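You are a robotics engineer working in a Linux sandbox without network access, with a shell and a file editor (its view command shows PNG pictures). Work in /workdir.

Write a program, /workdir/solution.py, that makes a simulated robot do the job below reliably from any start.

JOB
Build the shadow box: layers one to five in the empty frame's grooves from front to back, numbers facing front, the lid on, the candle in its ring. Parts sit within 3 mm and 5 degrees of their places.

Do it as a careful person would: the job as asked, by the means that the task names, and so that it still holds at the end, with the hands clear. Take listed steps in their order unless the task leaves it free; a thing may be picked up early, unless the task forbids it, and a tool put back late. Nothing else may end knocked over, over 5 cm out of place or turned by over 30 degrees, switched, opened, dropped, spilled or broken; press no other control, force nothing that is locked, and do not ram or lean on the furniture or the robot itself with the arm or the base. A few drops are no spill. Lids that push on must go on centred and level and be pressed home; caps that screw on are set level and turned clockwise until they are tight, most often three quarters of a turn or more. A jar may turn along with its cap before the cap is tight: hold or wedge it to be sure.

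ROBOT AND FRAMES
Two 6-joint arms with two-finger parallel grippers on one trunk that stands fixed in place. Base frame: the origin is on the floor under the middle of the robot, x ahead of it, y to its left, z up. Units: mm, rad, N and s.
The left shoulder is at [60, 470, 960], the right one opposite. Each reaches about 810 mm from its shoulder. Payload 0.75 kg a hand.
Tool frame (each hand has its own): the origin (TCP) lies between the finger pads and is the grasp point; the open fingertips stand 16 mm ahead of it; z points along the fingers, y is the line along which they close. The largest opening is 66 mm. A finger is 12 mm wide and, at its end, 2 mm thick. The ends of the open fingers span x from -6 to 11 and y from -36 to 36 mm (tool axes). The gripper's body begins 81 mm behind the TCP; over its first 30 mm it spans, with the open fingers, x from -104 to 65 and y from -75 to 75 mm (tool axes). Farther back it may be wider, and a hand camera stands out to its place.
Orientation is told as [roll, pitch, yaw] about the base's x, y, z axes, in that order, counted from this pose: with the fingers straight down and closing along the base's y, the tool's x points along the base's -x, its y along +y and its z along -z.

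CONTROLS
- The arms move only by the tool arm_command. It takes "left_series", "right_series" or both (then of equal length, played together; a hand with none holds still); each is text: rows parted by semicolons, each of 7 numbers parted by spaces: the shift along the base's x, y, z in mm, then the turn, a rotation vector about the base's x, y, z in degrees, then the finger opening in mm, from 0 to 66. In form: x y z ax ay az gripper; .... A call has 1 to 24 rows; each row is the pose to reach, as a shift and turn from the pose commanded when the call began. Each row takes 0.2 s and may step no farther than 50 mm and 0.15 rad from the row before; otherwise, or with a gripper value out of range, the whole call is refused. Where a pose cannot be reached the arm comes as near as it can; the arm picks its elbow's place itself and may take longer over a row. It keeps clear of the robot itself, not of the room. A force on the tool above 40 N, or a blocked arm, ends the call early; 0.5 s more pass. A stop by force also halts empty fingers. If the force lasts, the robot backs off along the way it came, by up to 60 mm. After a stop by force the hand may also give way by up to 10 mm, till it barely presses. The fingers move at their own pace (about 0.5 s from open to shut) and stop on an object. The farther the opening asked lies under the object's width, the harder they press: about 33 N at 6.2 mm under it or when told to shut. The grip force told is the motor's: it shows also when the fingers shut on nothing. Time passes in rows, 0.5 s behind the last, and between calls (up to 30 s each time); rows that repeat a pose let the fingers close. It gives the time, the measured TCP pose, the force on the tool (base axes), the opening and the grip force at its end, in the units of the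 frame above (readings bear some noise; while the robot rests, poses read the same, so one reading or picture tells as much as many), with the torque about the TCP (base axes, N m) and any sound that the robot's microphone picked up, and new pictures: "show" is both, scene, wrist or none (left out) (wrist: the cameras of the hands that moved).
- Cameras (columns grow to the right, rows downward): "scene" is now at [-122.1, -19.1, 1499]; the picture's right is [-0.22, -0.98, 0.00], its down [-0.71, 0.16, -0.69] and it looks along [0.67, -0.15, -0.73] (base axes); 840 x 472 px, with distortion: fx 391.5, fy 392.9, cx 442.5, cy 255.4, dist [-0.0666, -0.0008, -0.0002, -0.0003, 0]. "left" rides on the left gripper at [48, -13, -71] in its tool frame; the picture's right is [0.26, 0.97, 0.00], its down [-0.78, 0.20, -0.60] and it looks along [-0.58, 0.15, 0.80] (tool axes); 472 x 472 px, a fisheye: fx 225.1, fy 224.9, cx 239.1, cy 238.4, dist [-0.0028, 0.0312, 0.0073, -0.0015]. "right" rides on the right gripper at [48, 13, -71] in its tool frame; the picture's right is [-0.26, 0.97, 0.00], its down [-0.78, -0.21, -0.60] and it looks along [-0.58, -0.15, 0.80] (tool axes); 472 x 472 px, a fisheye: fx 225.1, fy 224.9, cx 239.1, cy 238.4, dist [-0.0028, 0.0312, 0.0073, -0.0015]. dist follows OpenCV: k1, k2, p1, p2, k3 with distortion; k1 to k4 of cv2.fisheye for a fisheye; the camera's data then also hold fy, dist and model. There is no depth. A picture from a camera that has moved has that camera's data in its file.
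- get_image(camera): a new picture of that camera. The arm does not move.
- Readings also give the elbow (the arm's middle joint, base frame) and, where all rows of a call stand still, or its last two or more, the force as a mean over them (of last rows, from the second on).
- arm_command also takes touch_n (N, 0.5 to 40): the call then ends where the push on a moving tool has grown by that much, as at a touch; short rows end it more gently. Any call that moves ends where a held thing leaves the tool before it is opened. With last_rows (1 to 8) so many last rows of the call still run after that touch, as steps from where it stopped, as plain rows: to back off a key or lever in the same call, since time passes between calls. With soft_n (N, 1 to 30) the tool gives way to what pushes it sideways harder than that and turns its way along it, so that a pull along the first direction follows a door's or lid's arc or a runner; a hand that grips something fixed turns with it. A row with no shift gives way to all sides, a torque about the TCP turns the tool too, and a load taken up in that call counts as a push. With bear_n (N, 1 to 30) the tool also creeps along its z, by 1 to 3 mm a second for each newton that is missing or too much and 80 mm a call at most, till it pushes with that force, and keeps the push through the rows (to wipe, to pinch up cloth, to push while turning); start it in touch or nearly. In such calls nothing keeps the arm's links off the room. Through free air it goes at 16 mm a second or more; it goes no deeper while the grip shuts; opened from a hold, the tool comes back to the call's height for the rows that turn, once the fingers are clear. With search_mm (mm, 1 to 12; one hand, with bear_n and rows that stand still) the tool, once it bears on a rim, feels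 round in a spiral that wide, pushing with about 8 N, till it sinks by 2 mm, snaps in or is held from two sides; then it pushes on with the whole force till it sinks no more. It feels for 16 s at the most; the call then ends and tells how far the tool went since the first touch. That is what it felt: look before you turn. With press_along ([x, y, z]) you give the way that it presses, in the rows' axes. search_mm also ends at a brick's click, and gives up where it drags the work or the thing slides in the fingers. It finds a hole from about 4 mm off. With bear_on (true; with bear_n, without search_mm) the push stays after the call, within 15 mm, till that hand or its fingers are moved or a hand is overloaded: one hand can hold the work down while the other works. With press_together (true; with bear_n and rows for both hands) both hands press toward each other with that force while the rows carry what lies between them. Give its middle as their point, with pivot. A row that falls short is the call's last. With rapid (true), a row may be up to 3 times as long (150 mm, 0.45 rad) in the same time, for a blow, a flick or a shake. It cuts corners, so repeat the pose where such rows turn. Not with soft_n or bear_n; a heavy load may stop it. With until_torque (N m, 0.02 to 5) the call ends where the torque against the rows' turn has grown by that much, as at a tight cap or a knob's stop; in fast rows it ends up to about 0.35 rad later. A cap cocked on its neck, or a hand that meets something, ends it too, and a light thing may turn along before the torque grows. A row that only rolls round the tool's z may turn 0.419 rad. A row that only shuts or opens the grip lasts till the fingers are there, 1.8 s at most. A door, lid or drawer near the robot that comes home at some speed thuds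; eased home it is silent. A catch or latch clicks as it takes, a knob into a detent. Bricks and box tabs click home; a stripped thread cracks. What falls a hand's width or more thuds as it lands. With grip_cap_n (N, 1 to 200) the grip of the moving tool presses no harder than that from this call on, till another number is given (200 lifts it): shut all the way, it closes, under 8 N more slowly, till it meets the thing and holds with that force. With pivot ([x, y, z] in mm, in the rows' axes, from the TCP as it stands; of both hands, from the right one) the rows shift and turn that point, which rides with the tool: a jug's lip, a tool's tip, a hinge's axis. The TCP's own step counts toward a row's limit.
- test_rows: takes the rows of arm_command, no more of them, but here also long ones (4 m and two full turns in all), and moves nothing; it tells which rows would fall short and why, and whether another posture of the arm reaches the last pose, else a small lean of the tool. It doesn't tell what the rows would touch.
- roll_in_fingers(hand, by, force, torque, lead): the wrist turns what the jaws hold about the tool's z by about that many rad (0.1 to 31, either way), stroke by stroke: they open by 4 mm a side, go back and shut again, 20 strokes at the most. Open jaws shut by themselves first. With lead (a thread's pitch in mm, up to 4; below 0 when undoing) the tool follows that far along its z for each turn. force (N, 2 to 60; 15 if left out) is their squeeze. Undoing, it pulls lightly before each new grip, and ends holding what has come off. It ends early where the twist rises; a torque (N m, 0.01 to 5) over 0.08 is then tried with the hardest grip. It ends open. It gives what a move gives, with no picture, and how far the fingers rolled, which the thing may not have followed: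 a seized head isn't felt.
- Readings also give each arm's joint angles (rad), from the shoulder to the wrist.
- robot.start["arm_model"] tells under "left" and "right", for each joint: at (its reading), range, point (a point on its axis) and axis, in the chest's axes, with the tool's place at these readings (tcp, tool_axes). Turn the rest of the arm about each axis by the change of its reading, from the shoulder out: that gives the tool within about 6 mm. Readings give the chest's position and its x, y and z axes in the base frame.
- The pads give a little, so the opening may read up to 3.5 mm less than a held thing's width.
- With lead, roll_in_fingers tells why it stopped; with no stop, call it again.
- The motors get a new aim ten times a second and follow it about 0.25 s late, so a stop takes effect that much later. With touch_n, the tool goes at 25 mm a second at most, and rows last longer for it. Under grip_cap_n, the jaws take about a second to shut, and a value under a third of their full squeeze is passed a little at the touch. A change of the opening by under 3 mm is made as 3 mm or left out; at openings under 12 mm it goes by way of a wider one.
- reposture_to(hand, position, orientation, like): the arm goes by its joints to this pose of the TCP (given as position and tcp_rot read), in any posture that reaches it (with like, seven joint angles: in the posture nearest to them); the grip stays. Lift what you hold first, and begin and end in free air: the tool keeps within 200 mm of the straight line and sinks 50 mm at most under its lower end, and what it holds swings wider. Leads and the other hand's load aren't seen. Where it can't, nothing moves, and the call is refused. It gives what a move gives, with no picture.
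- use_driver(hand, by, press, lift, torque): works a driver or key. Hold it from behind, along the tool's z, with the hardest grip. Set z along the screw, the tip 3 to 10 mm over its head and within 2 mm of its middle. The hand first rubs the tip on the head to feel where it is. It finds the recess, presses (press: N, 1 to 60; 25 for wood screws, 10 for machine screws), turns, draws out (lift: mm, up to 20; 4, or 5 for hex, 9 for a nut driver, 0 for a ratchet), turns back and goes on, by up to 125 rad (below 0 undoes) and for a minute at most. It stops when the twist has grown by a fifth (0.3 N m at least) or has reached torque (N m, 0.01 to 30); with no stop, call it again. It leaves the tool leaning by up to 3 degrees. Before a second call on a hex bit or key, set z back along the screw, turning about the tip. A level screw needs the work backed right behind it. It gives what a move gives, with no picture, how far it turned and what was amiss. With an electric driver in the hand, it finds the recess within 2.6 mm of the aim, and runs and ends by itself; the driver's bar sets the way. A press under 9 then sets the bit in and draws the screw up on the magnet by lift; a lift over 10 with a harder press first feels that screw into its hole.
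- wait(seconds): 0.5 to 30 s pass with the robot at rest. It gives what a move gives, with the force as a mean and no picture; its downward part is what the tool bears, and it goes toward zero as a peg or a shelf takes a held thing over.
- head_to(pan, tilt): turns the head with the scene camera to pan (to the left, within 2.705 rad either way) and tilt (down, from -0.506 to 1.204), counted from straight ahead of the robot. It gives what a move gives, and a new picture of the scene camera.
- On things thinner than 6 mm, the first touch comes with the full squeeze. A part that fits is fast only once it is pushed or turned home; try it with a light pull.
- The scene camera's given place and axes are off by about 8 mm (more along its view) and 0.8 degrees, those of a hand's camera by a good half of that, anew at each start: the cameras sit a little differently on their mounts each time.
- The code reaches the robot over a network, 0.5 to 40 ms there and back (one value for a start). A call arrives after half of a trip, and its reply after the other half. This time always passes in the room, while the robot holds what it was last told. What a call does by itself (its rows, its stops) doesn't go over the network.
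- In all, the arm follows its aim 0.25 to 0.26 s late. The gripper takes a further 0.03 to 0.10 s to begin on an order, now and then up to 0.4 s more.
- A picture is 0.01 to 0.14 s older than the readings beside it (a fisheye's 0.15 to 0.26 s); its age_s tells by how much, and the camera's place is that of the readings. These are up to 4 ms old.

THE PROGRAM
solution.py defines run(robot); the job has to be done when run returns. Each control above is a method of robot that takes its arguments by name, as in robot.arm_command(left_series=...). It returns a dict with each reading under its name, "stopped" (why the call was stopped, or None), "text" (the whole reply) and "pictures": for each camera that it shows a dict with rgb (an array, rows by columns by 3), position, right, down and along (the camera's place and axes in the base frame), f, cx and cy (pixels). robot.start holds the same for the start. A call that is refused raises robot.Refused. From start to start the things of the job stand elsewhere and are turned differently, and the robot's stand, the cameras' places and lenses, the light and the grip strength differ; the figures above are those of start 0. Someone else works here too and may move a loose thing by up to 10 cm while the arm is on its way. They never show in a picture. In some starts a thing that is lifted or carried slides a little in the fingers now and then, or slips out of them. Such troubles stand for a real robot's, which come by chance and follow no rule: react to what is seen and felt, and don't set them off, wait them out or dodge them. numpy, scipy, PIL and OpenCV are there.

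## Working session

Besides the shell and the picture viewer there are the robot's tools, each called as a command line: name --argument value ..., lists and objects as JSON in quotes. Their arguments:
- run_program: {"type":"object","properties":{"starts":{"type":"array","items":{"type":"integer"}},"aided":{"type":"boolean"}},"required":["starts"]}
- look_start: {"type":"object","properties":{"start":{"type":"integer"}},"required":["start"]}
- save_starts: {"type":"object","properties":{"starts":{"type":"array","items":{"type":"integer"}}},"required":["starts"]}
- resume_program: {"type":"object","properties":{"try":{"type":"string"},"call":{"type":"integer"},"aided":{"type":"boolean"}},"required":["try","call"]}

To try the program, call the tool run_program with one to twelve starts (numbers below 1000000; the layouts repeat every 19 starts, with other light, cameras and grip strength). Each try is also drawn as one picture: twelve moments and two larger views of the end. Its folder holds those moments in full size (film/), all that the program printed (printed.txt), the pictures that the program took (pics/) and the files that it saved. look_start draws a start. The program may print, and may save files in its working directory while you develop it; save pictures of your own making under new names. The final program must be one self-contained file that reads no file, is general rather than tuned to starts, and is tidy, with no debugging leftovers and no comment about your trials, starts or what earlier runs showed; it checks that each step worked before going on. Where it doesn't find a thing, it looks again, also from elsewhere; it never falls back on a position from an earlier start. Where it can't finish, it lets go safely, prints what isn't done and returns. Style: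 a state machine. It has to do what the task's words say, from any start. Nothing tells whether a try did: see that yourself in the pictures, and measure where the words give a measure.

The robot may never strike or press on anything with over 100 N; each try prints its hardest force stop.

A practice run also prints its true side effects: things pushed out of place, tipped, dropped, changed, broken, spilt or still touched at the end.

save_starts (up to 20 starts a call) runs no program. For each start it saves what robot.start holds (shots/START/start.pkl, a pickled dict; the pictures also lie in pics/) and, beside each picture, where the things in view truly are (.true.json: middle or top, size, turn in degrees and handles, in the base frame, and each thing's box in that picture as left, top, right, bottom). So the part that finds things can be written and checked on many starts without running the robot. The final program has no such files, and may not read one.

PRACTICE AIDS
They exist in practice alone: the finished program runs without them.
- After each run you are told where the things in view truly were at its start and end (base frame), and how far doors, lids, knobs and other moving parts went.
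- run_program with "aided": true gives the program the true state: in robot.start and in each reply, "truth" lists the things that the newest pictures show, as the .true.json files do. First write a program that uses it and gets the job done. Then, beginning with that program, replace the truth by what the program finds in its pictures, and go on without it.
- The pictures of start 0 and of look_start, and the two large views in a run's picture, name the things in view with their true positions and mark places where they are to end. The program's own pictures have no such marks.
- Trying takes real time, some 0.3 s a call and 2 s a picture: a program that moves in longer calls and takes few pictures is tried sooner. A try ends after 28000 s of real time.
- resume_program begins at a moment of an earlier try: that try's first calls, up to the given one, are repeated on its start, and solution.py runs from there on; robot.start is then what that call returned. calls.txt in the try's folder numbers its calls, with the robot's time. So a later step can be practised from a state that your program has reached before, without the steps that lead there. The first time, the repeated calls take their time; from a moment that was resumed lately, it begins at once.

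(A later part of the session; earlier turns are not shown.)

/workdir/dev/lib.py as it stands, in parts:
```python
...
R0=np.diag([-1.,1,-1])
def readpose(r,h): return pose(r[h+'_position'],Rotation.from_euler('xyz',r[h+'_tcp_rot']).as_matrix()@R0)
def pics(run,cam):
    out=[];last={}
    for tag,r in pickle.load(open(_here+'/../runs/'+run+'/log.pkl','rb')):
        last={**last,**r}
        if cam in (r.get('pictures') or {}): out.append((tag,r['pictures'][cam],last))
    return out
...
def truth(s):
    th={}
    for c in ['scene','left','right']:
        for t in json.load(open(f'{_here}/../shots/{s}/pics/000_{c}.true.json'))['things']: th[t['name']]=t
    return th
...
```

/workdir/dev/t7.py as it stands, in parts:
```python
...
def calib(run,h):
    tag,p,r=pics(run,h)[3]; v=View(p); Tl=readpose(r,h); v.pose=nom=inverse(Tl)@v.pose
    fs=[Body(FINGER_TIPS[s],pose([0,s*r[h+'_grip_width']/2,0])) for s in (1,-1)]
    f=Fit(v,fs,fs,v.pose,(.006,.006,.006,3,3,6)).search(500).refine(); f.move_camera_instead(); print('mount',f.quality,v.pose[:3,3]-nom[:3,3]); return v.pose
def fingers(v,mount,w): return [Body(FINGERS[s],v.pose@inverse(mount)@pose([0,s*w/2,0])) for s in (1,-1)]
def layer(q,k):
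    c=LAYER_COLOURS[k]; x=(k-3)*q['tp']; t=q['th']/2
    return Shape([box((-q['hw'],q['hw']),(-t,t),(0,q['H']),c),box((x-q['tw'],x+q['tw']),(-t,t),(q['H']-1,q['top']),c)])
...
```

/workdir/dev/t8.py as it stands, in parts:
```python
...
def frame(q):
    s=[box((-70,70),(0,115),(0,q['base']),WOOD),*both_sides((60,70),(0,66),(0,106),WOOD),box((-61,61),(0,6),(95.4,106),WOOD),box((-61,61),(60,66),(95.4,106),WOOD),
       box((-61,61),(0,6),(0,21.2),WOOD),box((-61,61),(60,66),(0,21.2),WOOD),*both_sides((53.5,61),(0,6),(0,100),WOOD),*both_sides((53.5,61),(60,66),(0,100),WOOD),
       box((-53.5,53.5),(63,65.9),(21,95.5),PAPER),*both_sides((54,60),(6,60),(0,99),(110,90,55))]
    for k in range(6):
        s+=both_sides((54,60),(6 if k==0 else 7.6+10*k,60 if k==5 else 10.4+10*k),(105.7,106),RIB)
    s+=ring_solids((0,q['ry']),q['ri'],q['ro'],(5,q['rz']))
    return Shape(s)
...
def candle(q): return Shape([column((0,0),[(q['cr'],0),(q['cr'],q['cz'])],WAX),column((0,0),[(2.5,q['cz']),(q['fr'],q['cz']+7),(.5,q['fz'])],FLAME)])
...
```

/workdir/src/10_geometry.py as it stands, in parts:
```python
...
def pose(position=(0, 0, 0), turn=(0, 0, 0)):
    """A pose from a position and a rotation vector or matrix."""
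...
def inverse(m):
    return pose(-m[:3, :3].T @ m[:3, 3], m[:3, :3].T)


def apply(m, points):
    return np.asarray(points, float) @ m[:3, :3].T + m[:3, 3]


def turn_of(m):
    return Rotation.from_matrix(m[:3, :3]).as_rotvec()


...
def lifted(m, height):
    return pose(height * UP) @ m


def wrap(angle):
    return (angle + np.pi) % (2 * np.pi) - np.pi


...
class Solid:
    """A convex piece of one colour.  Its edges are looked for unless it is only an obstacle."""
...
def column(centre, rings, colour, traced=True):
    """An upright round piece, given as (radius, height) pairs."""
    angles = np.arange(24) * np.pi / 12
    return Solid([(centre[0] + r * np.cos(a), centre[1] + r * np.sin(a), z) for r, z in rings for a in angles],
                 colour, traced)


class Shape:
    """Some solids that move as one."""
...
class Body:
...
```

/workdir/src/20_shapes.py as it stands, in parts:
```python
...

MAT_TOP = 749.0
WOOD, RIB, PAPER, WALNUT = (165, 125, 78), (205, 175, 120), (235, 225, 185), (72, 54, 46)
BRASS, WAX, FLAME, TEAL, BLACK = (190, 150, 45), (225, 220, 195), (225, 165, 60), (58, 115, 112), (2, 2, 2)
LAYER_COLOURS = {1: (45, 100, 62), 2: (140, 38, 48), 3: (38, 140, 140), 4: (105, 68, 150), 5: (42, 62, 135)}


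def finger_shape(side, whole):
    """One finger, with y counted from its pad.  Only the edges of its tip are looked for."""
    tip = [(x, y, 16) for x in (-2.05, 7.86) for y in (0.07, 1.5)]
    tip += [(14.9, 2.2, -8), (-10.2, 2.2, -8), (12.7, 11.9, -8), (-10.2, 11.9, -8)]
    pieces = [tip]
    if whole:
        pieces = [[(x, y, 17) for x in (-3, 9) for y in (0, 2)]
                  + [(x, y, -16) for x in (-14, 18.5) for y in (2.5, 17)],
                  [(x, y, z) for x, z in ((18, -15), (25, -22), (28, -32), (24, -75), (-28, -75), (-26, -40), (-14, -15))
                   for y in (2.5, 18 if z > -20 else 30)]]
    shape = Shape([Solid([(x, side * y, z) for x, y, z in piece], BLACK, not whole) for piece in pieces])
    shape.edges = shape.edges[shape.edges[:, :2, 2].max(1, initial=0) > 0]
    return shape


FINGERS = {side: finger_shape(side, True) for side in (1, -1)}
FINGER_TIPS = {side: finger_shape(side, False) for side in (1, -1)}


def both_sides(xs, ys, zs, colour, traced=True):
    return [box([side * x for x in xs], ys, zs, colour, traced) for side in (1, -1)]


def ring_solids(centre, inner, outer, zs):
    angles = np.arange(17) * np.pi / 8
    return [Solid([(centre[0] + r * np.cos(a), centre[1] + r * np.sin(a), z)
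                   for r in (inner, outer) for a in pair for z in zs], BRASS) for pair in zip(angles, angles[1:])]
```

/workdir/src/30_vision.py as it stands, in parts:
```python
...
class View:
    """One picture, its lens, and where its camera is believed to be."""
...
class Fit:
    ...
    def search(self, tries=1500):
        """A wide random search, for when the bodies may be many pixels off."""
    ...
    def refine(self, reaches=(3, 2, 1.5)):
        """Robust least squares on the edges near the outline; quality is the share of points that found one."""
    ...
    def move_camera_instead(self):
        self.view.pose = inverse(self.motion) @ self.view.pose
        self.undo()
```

```bash
cd /workdir && cat > src/40_arm.py <<'EOF'


# ---------------------------------------------------------------- the arms' build

UPPER_ARM, UPPER_BEND, FOREARM, WRIST_TO_TCP = 306.0, 0.197, 300.0, 199.7
JOINT_LOW = np.array([-3.05, -1.81, 0.04, -3.05, -1.83, -3.05])
JOINT_HIGH = np.array([3.05, 1.22, 3.10, 3.05, 2.19, 3.05])
WRIST_TO_TOOL = np.array([[0.0, 0, 1], [0, 1, 0], [-1, 0, 0]])


def shoulder(hand):
    return np.array([60.0, 470.0 * SIDE[hand], 960.0])


def forearm_axes(joints):
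    return Rotation.from_euler("ZY", np.stack([joints[..., 0], joints[..., 1] + joints[..., 2] - np.pi / 2], -1))


def elbow_of(hand, joints):
    swing, lift = joints[..., 0], joints[..., 1] + UPPER_BEND
    way = np.stack([np.sin(lift) * np.cos(swing), np.sin(lift) * np.sin(swing), np.cos(lift)], -1)
    return shoulder(hand) + UPPER_ARM * way


def tool_of(hand, joints):
    """The tool pose for six joint angles, all counted as on the right arm."""
    forearm = forearm_axes(joints)
    axes = (forearm * Rotation.from_euler("XYX", joints[3:])).as_matrix() @ WRIST_TO_TOOL
    return pose(elbow_of(hand, joints) + forearm.apply([FOREARM, 0, 0]) + WRIST_TO_TCP * axes[:, 2], axes)


def joints_of(hand, tools):
    """Joint angles for tool poses, and how far each wrist centre then is from the shoulder."""
    reach = tools[..., :3, 3] - WRIST_TO_TCP * tools[..., :3, 2] - shoulder(hand)
    stretch = np.linalg.norm(reach, axis=-1)
    bend = np.arccos(np.clip((stretch ** 2 - UPPER_ARM ** 2 - FOREARM ** 2) / (2 * UPPER_ARM * FOREARM), -1, 1))
    lift = np.arccos(reach[..., 2] / stretch) - np.arctan2(FOREARM * np.sin(bend), UPPER_ARM + FOREARM * np.cos(bend))
    arm = np.stack([np.arctan2(reach[..., 1], reach[..., 0]), lift - UPPER_BEND, bend + UPPER_BEND], -1)
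    wrist = forearm_axes(arm).inv() * Rotation.from_matrix(tools[..., :3, :3] @ WRIST_TO_TOOL.T)
    return np.concatenate([arm, wrist.as_euler("XYX")], -1), stretch
EOF
cat > dev/t9.py <<'EOF'
from lib import *
def canon(r,h):
    q=np.array(r[h+'_joint angles'])[[0,1,3,4,5,6]]
    return q*([-1,1,1,-1,1,-1] if h=='left' else 1)
if __name__=='__main__':
  for run,h in (('005_start8','left'),('005_start8','right')):
    for tag,p,r in pics(run,h)[:8]:
        T=readpose(r,h); q=canon(r,h); F=tool_of(h,q); print(h,(F[:3,3]-T[:3,3]).round(1),(turn_of(F@inverse(T))/DEG).round(2),(joints_of(h,T)[0]-q).round(4))
  def tool(L,k,flip,tau):
    # flip=+1: camera on layer's +X side
    return L@pose([(k-3)*22,0,110])@pose(turn=[0,0,0 if flip<0 else np.pi])@pose(turn=[0,-tau,0])@pose(turn=R0)
  for s in range(19):
    t=truth(s); f=t['empty shadow frame']; H=t['slotted layer holder']
    F=pose([*f['centre'][:2],749],[0,0,f['yaw']*DEG])@pose([0,-57.5,0]); W=pose([*H['centre'][:2],749],[0,0,H['yaw']*DEG])
    print('==',s,f['yaw'])
    for j,k in sorted(enumerate((3,5,1,4,2)),key=lambda a:a[1]):
        A=W@pose([0,(j-2)*30,8]); B=F@pose([0,4+10*k,10]); out=''
        for h in HANDS:
          for flip in (1,-1):
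            ok=[]
            for tau in np.arange(-30,66,5):
                P=np.array([tool(x,k,flip,tau*DEG) for x in (A,lifted(A,120),lifted(B,112),B)])
                q,d=joints_of(h,P)
                if d.max()<580 and (q>JOINT_LOW+.12).all() and (q<JOINT_HIGH-.12).all() and (q[:,4]>.25).all() and abs(q[1,5]-q[2,5])<4.2: ok.append(tau)
            out+=' %s%+d %-10s'%(h[0],flip,'%d..%d'%(ok[0],ok[-1]) if ok else '-')
        print('  ',k,out)
EOF
cd dev && python t9.py
```

```text
left [ 0.1 -0.5  0.2] [0.07 0.07 0.06] [-0.0002 -0.0023  0.0031  0.0017 -0.0023 -0.0011]
left [-0.3 -0.5  0.2] [ 0.02  0.08 -0.1 ] [ 0.0004 -0.0005  0.0017  0.0022 -0.0003 -0.0034]
left [ 0.1 -0.3  0.3] [ 0.    0.06 -0.12] [ 0.0005 -0.0011  0.0023  0.0001 -0.0024 -0.0014]
left [0.4 0.4 0.1] [ 0.05  0.01 -0.04] [-0.0007 -0.0007  0.0016 -0.0012 -0.0016 -0.0009]
left [0. 0. 0.] [ 0.13 -0.03 -0.16] [ 0.0011 -0.0007  0.001  -0.0021 -0.0015 -0.0008]
left [ 0.5 -0.2  0.4] [ 0.07 -0.02 -0.  ] [ 0.0001 -0.0012  0.0027 -0.0014 -0.0022  0.0007]
left [-0.1  0.2 -0.5] [ 0.05  0.11 -0.01] [-0.0005 -0.0019  0.0004 -0.0007 -0.0005 -0.    ]
left [ 0.2  0.3 -0.3] [ 0.11  0.06 -0.12] [ 0.0004 -0.0022  0.002  -0.0035 -0.0003  0.0013]
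right [-0.1  0.4  0.3] [-0.03  0.13  0.06] [ 0.0001 -0.0012  0.003  -0.0018 -0.0033  0.002 ]
right [ 0.5 -0.2 -0.3] [-0.08  0.05  0.04] [ 0.0015 -0.0011  0.0008 -0.0008 -0.0007  0.0029]
right [-0.  -0.3  0. ] [-0.16 -0.06  0.14] [-0.0008 -0.0004  0.0008  0.0026 -0.0024  0.0002]
right [0.1 0.6 0.4] [ 0.06 -0.04 -0.02] [-0.0007 -0.0002  0.0017  0.0001 -0.0003 -0.0012]
right [ 0.1  0.5 -0.5] [0.02 0.02 0.09] [-0.0003 -0.0018  0.0014 -0.0005  0.0005  0.0014]
right [0.4 0.2 0.3] [-0.    0.01  0.05] [ 0.0009 -0.0004  0.0018 -0.0008 -0.0009  0.0025]
right [-0.   0.4 -0.2] [0.01 0.08 0.12] [-0.0005 -0.0129  0.0247 -0.0023 -0.0128 -0.0029]
right [-0.2  0.1 -0.4] [-0.09  0.01  0.03] [-0.0008 -0.001   0.0004  0.0016 -0.0002 -0.0013]
== 0 -64.0
   1  l+1 -          l-1 35..45     r+1 60..65     r-1 -         
   2  l+1 -          l-1 40..50     r+1 -          r-1 -         
   3  l+1 -          l-1 50..50     r+1 35..65     r-1 -         
   4  l+1 -          l-1 55..55     r+1 50..65     r-1 -         
   5  l+1 -          l-1 -          r+1 30..65     r-1 -30..-30  
== 1 -90.0
   1  l+1 -30..0     l-1 0..65      r+1 45..65     r-1 -         
   2  l+1 -30..-5    l-1 5..65      r+1 45..65     r-1 -         
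   3  l+1 -30..-15   l-1 15..65     r+1 25..65     r-1 -30..-25  
   4  l+1 -30..-20   l-1 20..65     r+1 30..65     r-1 -30..-30  
   5  l+1 -30..-30   l-1 30..65     r+1 15..65     r-1 -30..-15  
== 2 -173.0
   1  l+1 -30..65    l-1 -30..50    r+1 -          r-1 -         
   2  l+1 -30..60    l-1 -30..55    r+1 -          r-1 -         
   3  l+1 -30..55    l-1 -30..60    r+1 65..65     r-1 -         
   4  l+1 -30..50    l-1 -30..65    r+1 -          r-1 -         
   5  l+1 -30..50    l-1 -30..65    r+1 50..65     r-1 -         
== 3 133.0
   1  l+1 -          l-1 -          r+1 35..65     r-1 -         
   2  l+1 -          l-1 -          r+1 45..65     r-1 -         
   3  l+1 -          l-1 -          r+1 15..65     r-1 -30..-15  
   4  l+1 -          l-1 -          r+1 25..65     r-1 -30..-25  
   5  l+1 -          l-1 -          r+1 10..65     r-1 -30..-10  
== 4 99.0
   1  l+1 20..55     l-1 -30..-20   r+1 -          r-1 -         
   2  l+1 10..45     l-1 -30..-10   r+1 -          r-1 -         
   3  l+1 5..50      l-1 -30..-5    r+1 -          r-1 -         
   4  l+1 -5..40     l-1 -30..5     r+1 -          r-1 -         
   5  l+1 -15..40    l-1 -30..15    r+1 -          r-1 -         
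== 5 164.0
   1  l+1 0..60      l-1 -30..0     r+1 -          r-1 -         
   2  l+1 -5..50     l-1 -30..5     r+1 -          r-1 -         
   3  l+1 -10..50    l-1 -30..10    r+1 -          r-1 -         
   4  l+1 -15..45    l-1 -30..15    r+1 -          r-1 -         
   5  l+1 -20..40    l-1 -30..20    r+1 60..65     r-1 -         
== 6 -89.0
   1  l+1 -30..-25   l-1 25..65     r+1 30..65     r-1 -30..-30  
   2  l+1 -30..-30   l-1 30..65     r+1 40..65     r-1 -         
   3  l+1 -          l-1 40..65     r+1 10..65     r-1 -30..-10  
   4  l+1 -          l-1 45..65     r+1 20..65     r-1 -30..-20  
   5  l+1 -          l-1 55..65     r+1 5..65      r-1 -30..-5   
== 7 -90.0
   1  l+1 -30..-25   l-1 25..65     r+1 50..65     r-1 -         
   2  l+1 -30..-30   l-1 30..65     r+1 60..65     r-1 -         
   3  l+1 -          l-1 40..65     r+1 25..65     r-1 -30..-25  
   4  l+1 -          l-1 50..65     r+1 35..65     r-1 -         
   5  l+1 -          l-1 60..65     r+1 20..65     r-1 -30..-20  
== 8 -89.0
   1  l+1 -30..35    l-1 -30..65    r+1 -          r-1 -         
   2  l+1 -30..30    l-1 -30..65    r+1 -          r-1 -         
   3  l+1 -30..25    l-1 -25..65    r+1 65..65     r-1 -         
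   4  l+1 -30..15    l-1 -15..65    r+1 -          r-1 -         
   5  l+1 -30..10    l-1 -10..65    r+1 55..65     r-1 -         
== 9 -90.0
   1  l+1 -30..45    l-1 -30..65    r+1 -          r-1 -         
   2  l+1 -30..45    l-1 -30..65    r+1 -          r-1 -         
   3  l+1 -30..40    l-1 -30..65    r+1 -          r-1 -         
   4  l+1 -30..35    l-1 -30..65    r+1 -          r-1 -         
   5  l+1 -30..30    l-1 -30..65    r+1 -          r-1 -         
== 10 -89.0
   1  l+1 -30..-5    l-1 5..65      r+1 55..65     r-1 -         
   2  l+1 -30..-10   l-1 10..65     r+1 65..65     r-1 -         
   3  l+1 -30..-20   l-1 20..65     r+1 35..65     r-1 -         
   4  l+1 -30..-25   l-1 25..65     r+1 40..65     r-1 -         
   5  l+1 -30..-30   l-1 30..65     r+1 25..65     r-1 -30..-25  
== 11 -91.0
   1  l+1 -30..10    l-1 -10..65    r+1 55..65     r-1 -         
   2  l+1 -30..5     l-1 -5..65     r+1 60..65     r-1 -         
   3  l+1 -30..-5    l-1 5..65      r+1 35..65     r-1 -         
   4  l+1 -30..-10   l-1 10..65     r+1 40..65     r-1 -         
   5  l+1 -30..-20   l-1 20..65     r+1 30..65     r-1 -30..-30  
== 12 -89.0
   1  l+1 -30..10    l-1 -10..65    r+1 55..65     r-1 -         
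   2  l+1 -30..0     l-1 0..65      r+1 60..65     r-1 -         
   3  l+1 -30..-5    l-1 5..65      r+1 35..65     r-1 -         
   4  l+1 -30..-15   l-1 15..65     r+1 40..65     r-1 -         
   5  l+1 -30..-20   l-1 20..65     r+1 25..65     r-1 -30..-25  
== 13 -89.0
   1  l+1 -30..-20   l-1 20..65     r+1 55..65     r-1 -         
   2  l+1 -30..-25   l-1 25..65     r+1 65..65     r-1 -         
   3  l+1 -          l-1 35..65     r+1 30..65     r-1 -30..-30  
   4  l+1 -          l-1 40..65     r+1 40..65     r-1 -         
   5  l+1 -          l-1 50..65     r+1 25..65     r-1 -30..-25  
== 14 148.0
   1  l+1 10..50     l-1 -30..-10   r+1 -          r-1 -         
   2  l+1 5..45      l-1 -30..-5    r+1 -          r-1 -         
   3  l+1 0..45      l-1 -30..0     r+1 -          r-1 -         
   4  l+1 -5..35     l-1 -30..5     r+1 -          r-1 -         
   5  l+1 -10..35    l-1 -30..10    r+1 -          r-1 -         
== 15 136.0
   1  l+1 15..40     l-1 -30..-15   r+1 -          r-1 -         
   2  l+1 5..40      l-1 -30..-5    r+1 -          r-1 -         
   3  l+1 0..40      l-1 -30..0     r+1 -          r-1 -         
   4  l+1 -5..30     l-1 -30..5     r+1 -          r-1 -         
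   5  l+1 -10..35    l-1 -30..10    r+1 -          r-1 -         
== 16 -90.0
   1  l+1 -30..25    l-1 -25..65    r+1 -          r-1 -         
   2  l+1 -30..15    l-1 -15..65    r+1 -          r-1 -         
   3  l+1 -30..5     l-1 -5..65     r+1 60..65     r-1 -         
   4  l+1 -30..0     l-1 0..65      r+1 -          r-1 -         
   5  l+1 -30..-10   l-1 10..65     r+1 50..65     r-1 -         
== 17 94.0
   1  l+1 20..50     l-1 -30..-20   r+1 -          r-1 -         
   2  l+1 15..45     l-1 -30..-15   r+1 -          r-1 -         
   3  l+1 5..45      l-1 -30..-5    r+1 -          r-1 -         
   4  l+1 0..35      l-1 -30..0     r+1 -          r-1 -         
   5  l+1 -10..35    l-1 -30..10    r+1 -          r-1 -         
== 18 -171.0
   1  l+1 -          l-1 -          r+1 40..65     r-1 -         
   2  l+1 -          l-1 -          r+1 40..65     r-1 -         
   3  l+1 -          l-1 -          r+1 20..65     r-1 -         
   4  l+1 -          l-1 -          r+1 25..65     r-1 -         
   5  l+1 -          l-1 -          r+1 15..65     r-1 -         
```

```bash
cd /workdir
cat > dev/t10.py <<'EOF'
# does a joint-offset model explain the true-vs-read error?
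from lib import *
from t7 import calib,fingers,layer
import t7,t8
def study(h,V,T):
    Q=joints_of(h,np.array(T))[0]
    def res(x):
        out=[]
        for q,W in zip(Q,V):
            M=pose(x[6:9])@tool_of(h,q+x[:6]); out+=list(M[:3,3]-W[:3,3])+list(turn_of(M@inverse(W))/DEG*3)
        return np.r_[out,x[:6]/.05,x[6:9]/8]
    print('raw');print(res(np.zeros(9))[:-9].reshape(-1,6).round(1)/[1,1,1,3,3,3])
    s=least_squares(res,np.zeros(9)); print(s.x[:6]/DEG,s.x[6:]); print((s.fun[:-9].reshape(-1,6)/[1,1,1,3,3,3]).round(1))
np.set_printoptions(suppress=True,precision=2,linewidth=160)
mat=t8.mat
par=dict(t8.par,ry=92,rz=21,lz=33.5,kr=9.5)
for run,h,n,F in (('005_start8','right',8,(293,65,-89)),('004_start6','right',13,(336,-134,-89)),('005_start8','left',8,None)):
    mount=calib(run,h); V=[];T=[]
    for tag,p,r in pics(run,h)[:n]:
        v=View(p); v.pose=readpose(r,h)@mount
        if F:
            bs=[Body(t8.frame(par),pose([*F[:2],749],[0,0,F[2]*DEG])@pose([0,-57.5,0]))]
            if n==8: bs+=[Body(t8.lid(par),pose([263.4,-113.6,749],[0,0,-89*DEG])),Body(t8.candle(par),pose([363.5,-95,749]))]
        else:
            q=dict(t7.par,H=90,tp=22); bs=[Body(Shape([box((-66,66),(-75,75),(0,21),WALNUT)]),t7.W.copy())]+[Body(layer(q,k),t7.W@pose([0,(j-2)*30,8],[-q[f'l{k}']*DEG,0,0])) for j,k in enumerate((3,5,1,4,2))]
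        m=Body(mat.shape,pose([340,-150,749],[0,0,-89*DEG])) if n==13 else mat
        f=Fit(v,bs+[m]+fingers(v,mount,66),bs,v.pose,(.035,.035,.035,5,5,5)).search().refine(); q=f.quality; f.move_camera_instead()
        if q>.55: V.append(v.pose@inverse(mount)); T.append(readpose(r,h))
    study(h,V,T)
EOF
cd dev && python t10.py
```

```text
mount 0.86 [-5.14 -0.54  3.95]
raw
[[ 4.8  -8.3  -8.1  -4.13  0.8  -0.23]
 [ 8.6  -8.8  -2.6  -3.5  -0.23 -0.57]
 [ 6.   -6.1  -2.5  -3.53 -0.27 -0.33]
 [ 1.7  -6.1  -3.3  -3.4   0.77  0.13]
 [ 5.6  -8.3  -2.4  -3.23  1.   -1.47]
 [ 7.   -8.1   0.9  -2.67 -0.6  -1.6 ]
 [-9.6  -3.4  -1.8  -4.17  1.2   0.57]
 [-2.1  -2.4  -0.3  -2.83  1.17  0.53]]
[-1.09 -0.31  0.96  1.89 -3.82 -2.42] [-9.68  1.81  4.09]
[[ 1.1 -0.5 -5.9 -0.6  0.6  0.2]
 [ 1.7 -1.6 -0.8 -0.4  0.5  0.3]
 [ 2.1  1.7 -0.2  0.  -0.4 -0.1]
 [-1.   0.4  0.  -0.1 -0.4  0. ]
 [ 3.9 -1.4 -0.2  0.4  0.4 -0.7]
 [ 1.  -1.8  2.9  0.3 -0.1 -0.4]
 [-8.6  3.4 -0.6  0.3 -0.   0.5]
 [-0.1 -0.2  4.8 -0.3 -1.3 -0.4]]
mount 0.875 [-3.67  0.26  6.09]
raw
[[-4.9   6.4  -3.9   1.27 -0.67 -2.53]
 [-0.3   5.7  -3.    1.37 -0.23 -3.47]
 [-2.5   2.5   1.6   1.6  -0.5  -3.47]
 [-4.1   5.3  -3.6   1.33  0.03 -3.27]
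 [-2.6   2.4  -5.    1.27 -1.53 -2.5 ]
 [-3.1   2.8  -1.9   1.7  -1.83 -2.67]
 [ 1.1   0.4  -0.4   0.4   0.4  -3.63]
 [-1.9   5.5  -3.2   1.03 -0.23 -3.33]
 [-0.8   3.7  -3.3   2.1  -0.37 -3.27]
 [-2.3   3.5  -0.7   2.47 -0.27 -3.13]
 [-0.3   3.6  -2.8   0.47 -0.6  -3.23]
 [-1.2   3.8  -1.5   0.37 -1.   -3.07]
 [-3.7   4.2  -1.4   1.9  -0.97 -2.93]]
[ 0.16  0.13 -0.3  -0.59  1.56 -2.87] [ 3.9  -0.58  1.27]
[[-2.8  2.  -2.  -0.1 -0.2  0.6]
 [ 2.   1.5 -1.3 -0.1  0.1 -0.2]
 [-0.4 -1.5  3.3  0.2 -0.  -0.1]
 [-1.7  0.9 -2.  -0.2  0.3 -0. ]
 [ 0.  -1.1 -0.5 -0.3  0.1 -0.3]
 [ 0.  -0.5  2.8  0.2 -0.1 -0.3]
 [ 0.6 -1.   0.1 -0.3 -0.1  0.1]
 [ 0.2  1.3 -1.3 -0.4  0.2 -0.1]
 [ 1.3 -0.6 -1.4  0.7  0.1 -0.1]
 [ 1.7 -0.6  1.3  0.1 -0.4 -0.4]
 [ 0.9 -0.3 -0.5  0.1  0.1  0.1]
 [-0.2  0.   0.9 -0.  -0.2  0.2]
 [-1.6 -0.1  0.5  0.5 -0.5  0.3]]
mount 1.0 [ 0.22  4.2  -1.86]
raw
[[-8.1   0.5  -0.8  -2.33  2.03  1.27]
 [-7.6   3.2  -2.2  -1.63  2.77  1.37]
 [-1.4  -5.5   3.   -3.2   1.23  1.6 ]
 [-1.6  -3.6   1.2  -3.67  1.03  0.97]
 [-6.1  -4.4   2.7  -3.23  0.67  0.9 ]
 [-4.6  -5.5   1.3  -2.83  1.33  1.53]
 [ 6.1  -3.3   4.4  -2.9  -0.07  1.87]
 [ 3.9   2.3   0.8  -2.57 -0.77  2.77]]
[-0.35 -0.12  0.52  3.25  0.64 -0.48] [ 2.68 -5.17  0.04]
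[[-0.   0.   0.8 -0.6 -0.3 -0.1]
 [ 1.   0.2  0.6 -0.5  0.2 -0.4]
 [ 1.5  0.   0.9 -0.1  0.4  0.2]
 [ 0.2  1.2 -0.7 -0.2  0.6 -0. ]
 [-1.2  0.1  1.2 -0.3 -0.6 -0.2]
 [-0.1 -1.2 -0.2 -0.1  0.2 -0. ]
 [ 2.4 -1.   0.3 -0.3  0.6 -0.2]
 [-3.8  0.8 -3.  -0.9  0.4  0. ]]
```

```bash
cd /workdir && python - <<'EOF'
s=open('src/20_shapes.py').read()
i=s.index('def both_sides')
head=s[:s.index('MAT_TOP')]
fing=s[s.index('def finger_shape'):i]
new=head+'''MAT_TOP = 749.0
WOOD, RIB, GROOVE, PAPER = (165, 125, 78), (205, 175, 120), (110, 90, 55), (235, 225, 185)
WALNUT, KNOB, BRASS, WAX = (72, 54, 46), (100, 70, 60), (190, 150, 45), (225, 220, 195)
FLAME, TEAL, WHITE, BLACK = (225, 165, 60), (58, 115, 112), (235, 235, 235), (2, 2, 2)
LAYER_COLOURS = {1: (45, 100, 62), 2: (140, 38, 48), 3: (38, 140, 140), 4: (105, 68, 150), 5: (42, 62, 135)}

# The frame's axes: x to the right as seen from the front, y from its front face to the back, z up from the mat.
FLOOR, RIM = 10.3, 106.0
LID_SEAT = pose([0, 33, 99])
CANDLE_SEAT = pose([0, 92, FLOOR])
SLOT_FLOOR, SLOT_PLACES = 8.0, (-60, -30, 0, 30, 60)


def groove(number):
    return pose([0, 4 + 10 * number, FLOOR])


def tab_place(number):
    return 22.0 * (number - 3)


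def both_sides(xs, ys, zs, colour):
    return [box([side * x for x in xs], ys, zs, colour) for side in (1, -1)]


def frame_solids():
    solids = [box((-70, 70), (0, 115), (0, FLOOR), WOOD), box((-54, 54), (63, 65.9), (21, 96), PAPER)]
    solids += both_sides((60, 70), (0, 66), (0, RIM), WOOD) + both_sides((54, 60), (6, 60), (0, 99), GROOVE)
    for ys in ((0, 6), (60, 66)):
        solids += [box((-61, 61), ys, zs, WOOD) for zs in ((0, 21.2), (95.4, RIM))]
        solids += both_sides((53.5, 61), ys, (0, 100), WOOD)
    for rib in range(6):
        solids += both_sides((54, 60), (max(6, 7.6 + 10 * rib - 2 * (rib == 0)), min(60, 10.4 + 10 * rib)),
                             (RIM - 0.3, RIM), RIB)
    angles = np.arange(17) * np.pi / 8
    for pair in zip(angles, angles[1:]):
        corners = [(r * np.cos(a), r * np.sin(a), z) for r in (16.7, 22) for a in pair for z in (-5, 11)]
        solids.append(Solid(apply(CANDLE_SEAT, corners), BRASS))
    return solids


def lid_solids(y=0.0, z=0.0):
    return [box((-74, 74), (y - 37, y + 37), (z, z + 33.5), WOOD), column((0, y), [(9.5, z + 30), (9.5, z + 53)], KNOB)]


def layer_shape(number):
    """A layer stands on its origin, with x to the right as seen from its numbered side."""
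    x, colour = tab_place(number), LAYER_COLOURS[number]
    return Shape([box((-59, 59), (-1, 1), (0, 90), colour), box((x - 10, x + 10), (-1, 1), (89, 113), colour),
                  box((x - 7, x + 7), (-1.1, 0), (94, 110), WHITE, traced=False)])


FRAME = Shape(frame_solids())
LID = Shape(lid_solids())
SAMPLE = Shape([box((-70, 70), (0, 66), (0, RIM), WOOD), box((-70, 70), (0, 115), (0, FLOOR), WOOD)] + lid_solids(33, 99))
CANDLE = Shape([column((0, 0), [(15, 0), (15, 68.5)], WAX), column((0, 0), [(2, 68), (3.5, 76), (0.5, 88)], FLAME)])
HOLDER = Shape([box((-66, 66), (-75, 75), (0, 21), WALNUT)])
LAYERS = {number: layer_shape(number) for number in LAYER_COLOURS}
MAT = Shape([box((-390, 390), (-117.5, 117.5), (-9, 0), TEAL)])


'''+fing.rstrip()+'\n'
open('src/20_shapes.py','w').write(new)
EOF
cat >> src/40_arm.py <<'EOF'


def within_reach(hand, tools, stretch_limit=585.0, margin=0.1):
    joints, stretch = joints_of(hand, tools)
    return (np.all((joints > JOINT_LOW + margin) & (joints < JOINT_HIGH - margin), axis=-1)
            & (stretch < stretch_limit) & (stretch > 200) & (joints[..., 4] > 0.15))


def sweep(hand, start, end):
    """Tool poses along which the wrist centre goes straight and the wrist turns without passing a joint's stop."""
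    back = pose([0, 0, -WRIST_TO_TCP])
    first, last = start @ back, end @ back
    quaternion = Rotation.from_matrix(last[:3, :3] @ first[:3, :3].T).as_quat()
    spin = wrap(2 * np.arctan2(quaternion[2], quaternion[3]))
    tip = turn_of(pose(turn=-spin * UP) @ last @ inverse(first))
    shares = np.linspace(0, 1, 25)
    for yaw in (spin, spin - np.copysign(2 * np.pi, spin)):
        path = np.array([pose(first[:3, 3] + share * (last[:3, 3] - first[:3, 3]),
                              (pose(turn=share * yaw * UP) @ pose(turn=share * tip) @ first)[:3, :3]) @ inverse(back)
                         for share in shares])
        joints = joints_of(hand, path)[0]
        if np.abs(np.diff(joints, axis=0)).max() < 0.8 and within_reach(hand, path[1:-1], 604, 0.02).all():
            return path
    return None


class Trouble(Exception):
    """A step did not work out."""


class Arm:
    """One arm.  Its readings are put right by joint offsets that are learnt from the hand camera."""

    # Each joint has to travel this far to get over its friction.
    RUN_UP = np.array([0.025, 0.05, 0.05, 0.04, 0.035, 0.035])

    def __init__(self, robot, hand):
        self.robot, self.hand = robot, hand
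        self.offsets = np.zeros(9)
        self.doubt = np.diag([0.012] * 3 + [0.045] * 3 + [8.0] * 3) ** 2
        self.note(robot.start)
        self.opening = min(66.0, self.width)
        self.mount = inverse(self.reading) @ View(robot.start["pictures"][hand]).pose

    def note(self, reply):
        axes = Rotation.from_euler("xyz", reply[self.hand + "_tcp_rot"]).as_matrix() @ TOOL_DOWN
        self.reading = pose(reply[self.hand + "_position"], axes)
        self.width = reply[self.hand + "_grip_width"]

    def _tool(self, offsets):
        return pose(offsets[6:]) @ tool_of(self.hand, joints_of(self.hand, self.reading)[0] + offsets[:6])

    @property
    def tool(self):
        return self._tool(self.offsets)

    def learn(self, tool):
        """One Kalman step on the offsets, from the tool pose that a picture showed."""
        def miss(offsets):
            guess = self._tool(offsets)
            return np.concatenate([tool[:3, 3] - guess[:3, 3], turn_of(tool @ inverse(guess))])

        self.doubt = self.doubt + np.diag([0.003] * 6 + [1.2] * 3) ** 2
        slope = np.array([miss(self.offsets) - miss(self.offsets + step) for step in np.eye(9) * 1e-4]).T * 1e4
        gain = self.doubt @ slope.T @ np.linalg.inv(slope @ self.doubt @ slope.T + np.diag([0.2] * 3 + [0.001] * 3) ** 2)
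        self.offsets = self.offsets + gain @ miss(self.offsets)
        self.doubt = self.doubt - gain @ slope @ self.doubt

    def _send(self, rows, **options):
        text = ";".join(" ".join(f"{value:.3f}" for value in (*row, self.opening)) for row in rows)
        reply = self.robot.arm_command(**{self.hand + "_series": text}, **options)
        self.note(reply)
        return reply["stopped"]

    def follow(self, path, pace=30.0, **options):
        """Leads the tool through poses at up to pace mm a row; pace may be given for each leg."""
        joints = joints_of(self.hand, pose(-self.offsets[6:]) @ np.array(path))[0] - self.offsets[:6]
        corners = [self.reading] + [tool_of(self.hand, angles) for angles in joints]
        aims = []
        for start, end, step in zip(corners, corners[1:], np.broadcast_to(pace, len(joints))):
            shift, turn = end[:3, 3] - start[:3, 3], turn_of(end @ inverse(start))
            count = max(1, int(np.ceil(max(np.linalg.norm(shift), 350 * np.linalg.norm(turn)) / step)))
            aims += [pose(start[:3, 3] + share * shift, (pose(turn=share * turn) @ start)[:3, :3])
                     for share in np.arange(1, count + 1) / count]
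        aims.append(aims[-1])
        origin = self.reading
        for first in range(0, len(aims), 22):
            batch = aims[first:first + 22]
            stopped = self._send([(*(aim[:3, 3] - origin[:3, 3]), *turn_of(aim @ inverse(origin)) / DEG)
                                  for aim in batch], **options)
            if stopped:
                return stopped
            origin = batch[-1]
        return "fell short" if np.linalg.norm(self.reading[:3, 3] - origin[:3, 3]) > 25 else None

    def settle(self, tool, run_up=28.0):
        """Comes down to a pose, always with the same run-up of every joint, so that friction repeats itself."""
        here, above = joints_of(self.hand, np.array([tool, lifted(tool, run_up)]))[0]
        way = above - here
        usual = np.where(np.abs(way) > 0.004, np.sign(way), 1.0)
        start = tool_of(self.hand, here + usual * np.maximum(np.abs(way), self.RUN_UP))
        start = lifted(start, max(0.0, tool[2, 3] + run_up - start[2, 3]))
        return self.follow([start, start, tool], pace=[20, 20, 8])

    def grip(self, opening):
        self.opening = opening
        self._send([np.zeros(6)] * 3)

    def look(self):
        view = View(self.robot.get_image(camera=self.hand)["pictures"][self.hand])
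        view.pose = self.tool @ self.mount
        return view
EOF
sed -i 's/^WRIST_TO_TOOL = .*/&\nTOOL_DOWN = np.diag([-1.0, 1.0, -1.0])/' src/40_arm.py
cat > dev/rec.py <<'EOF'


# ---- dev only: records all calls
import pickle as _pk, time as _time, traceback as _tb
class _Rec:
    def __init__(s, robot):
        s._r = robot; s.start = robot.start; s.Refused = robot.Refused; s._log = [('start', {}, robot.start)]
    def __getattr__(s, name):
        f = getattr(s._r, name)
        def call(**kw):
            try: r = f(**kw)
            except s.Refused as e:
                s._log.append((name, kw, str(e))); print('REFUSED', name, e); raise
            s._log.append((name, kw, r)); return r
        return call
_run = run
def run(robot):
    r = _Rec(robot)
    try: _run(r)
    except Exception: _tb.print_exc(file=__import__('sys').stdout)
    finally: _pk.dump(r._log, open('rec.pkl', 'wb'))
EOF
cat > dev/ex4.py <<'EOF'


def run(robot):
    arms = {h: Arm(robot, h) for h in HANDS}
    for h, a in arms.items():
        print(a.follow(sweep(h, a.tool, pose([270, 500 * SIDE[h], 1040], TOOL_DOWN))[4::4]), a.tool[:3, 3])
    robot.head_to(pan=0, tilt=0.95)
    for a in arms.values(): a.look()
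EOF
cat src/*.py dev/ex4.py dev/rec.py > solution.py && python -c "import solution"
```

```text
(no output)
```

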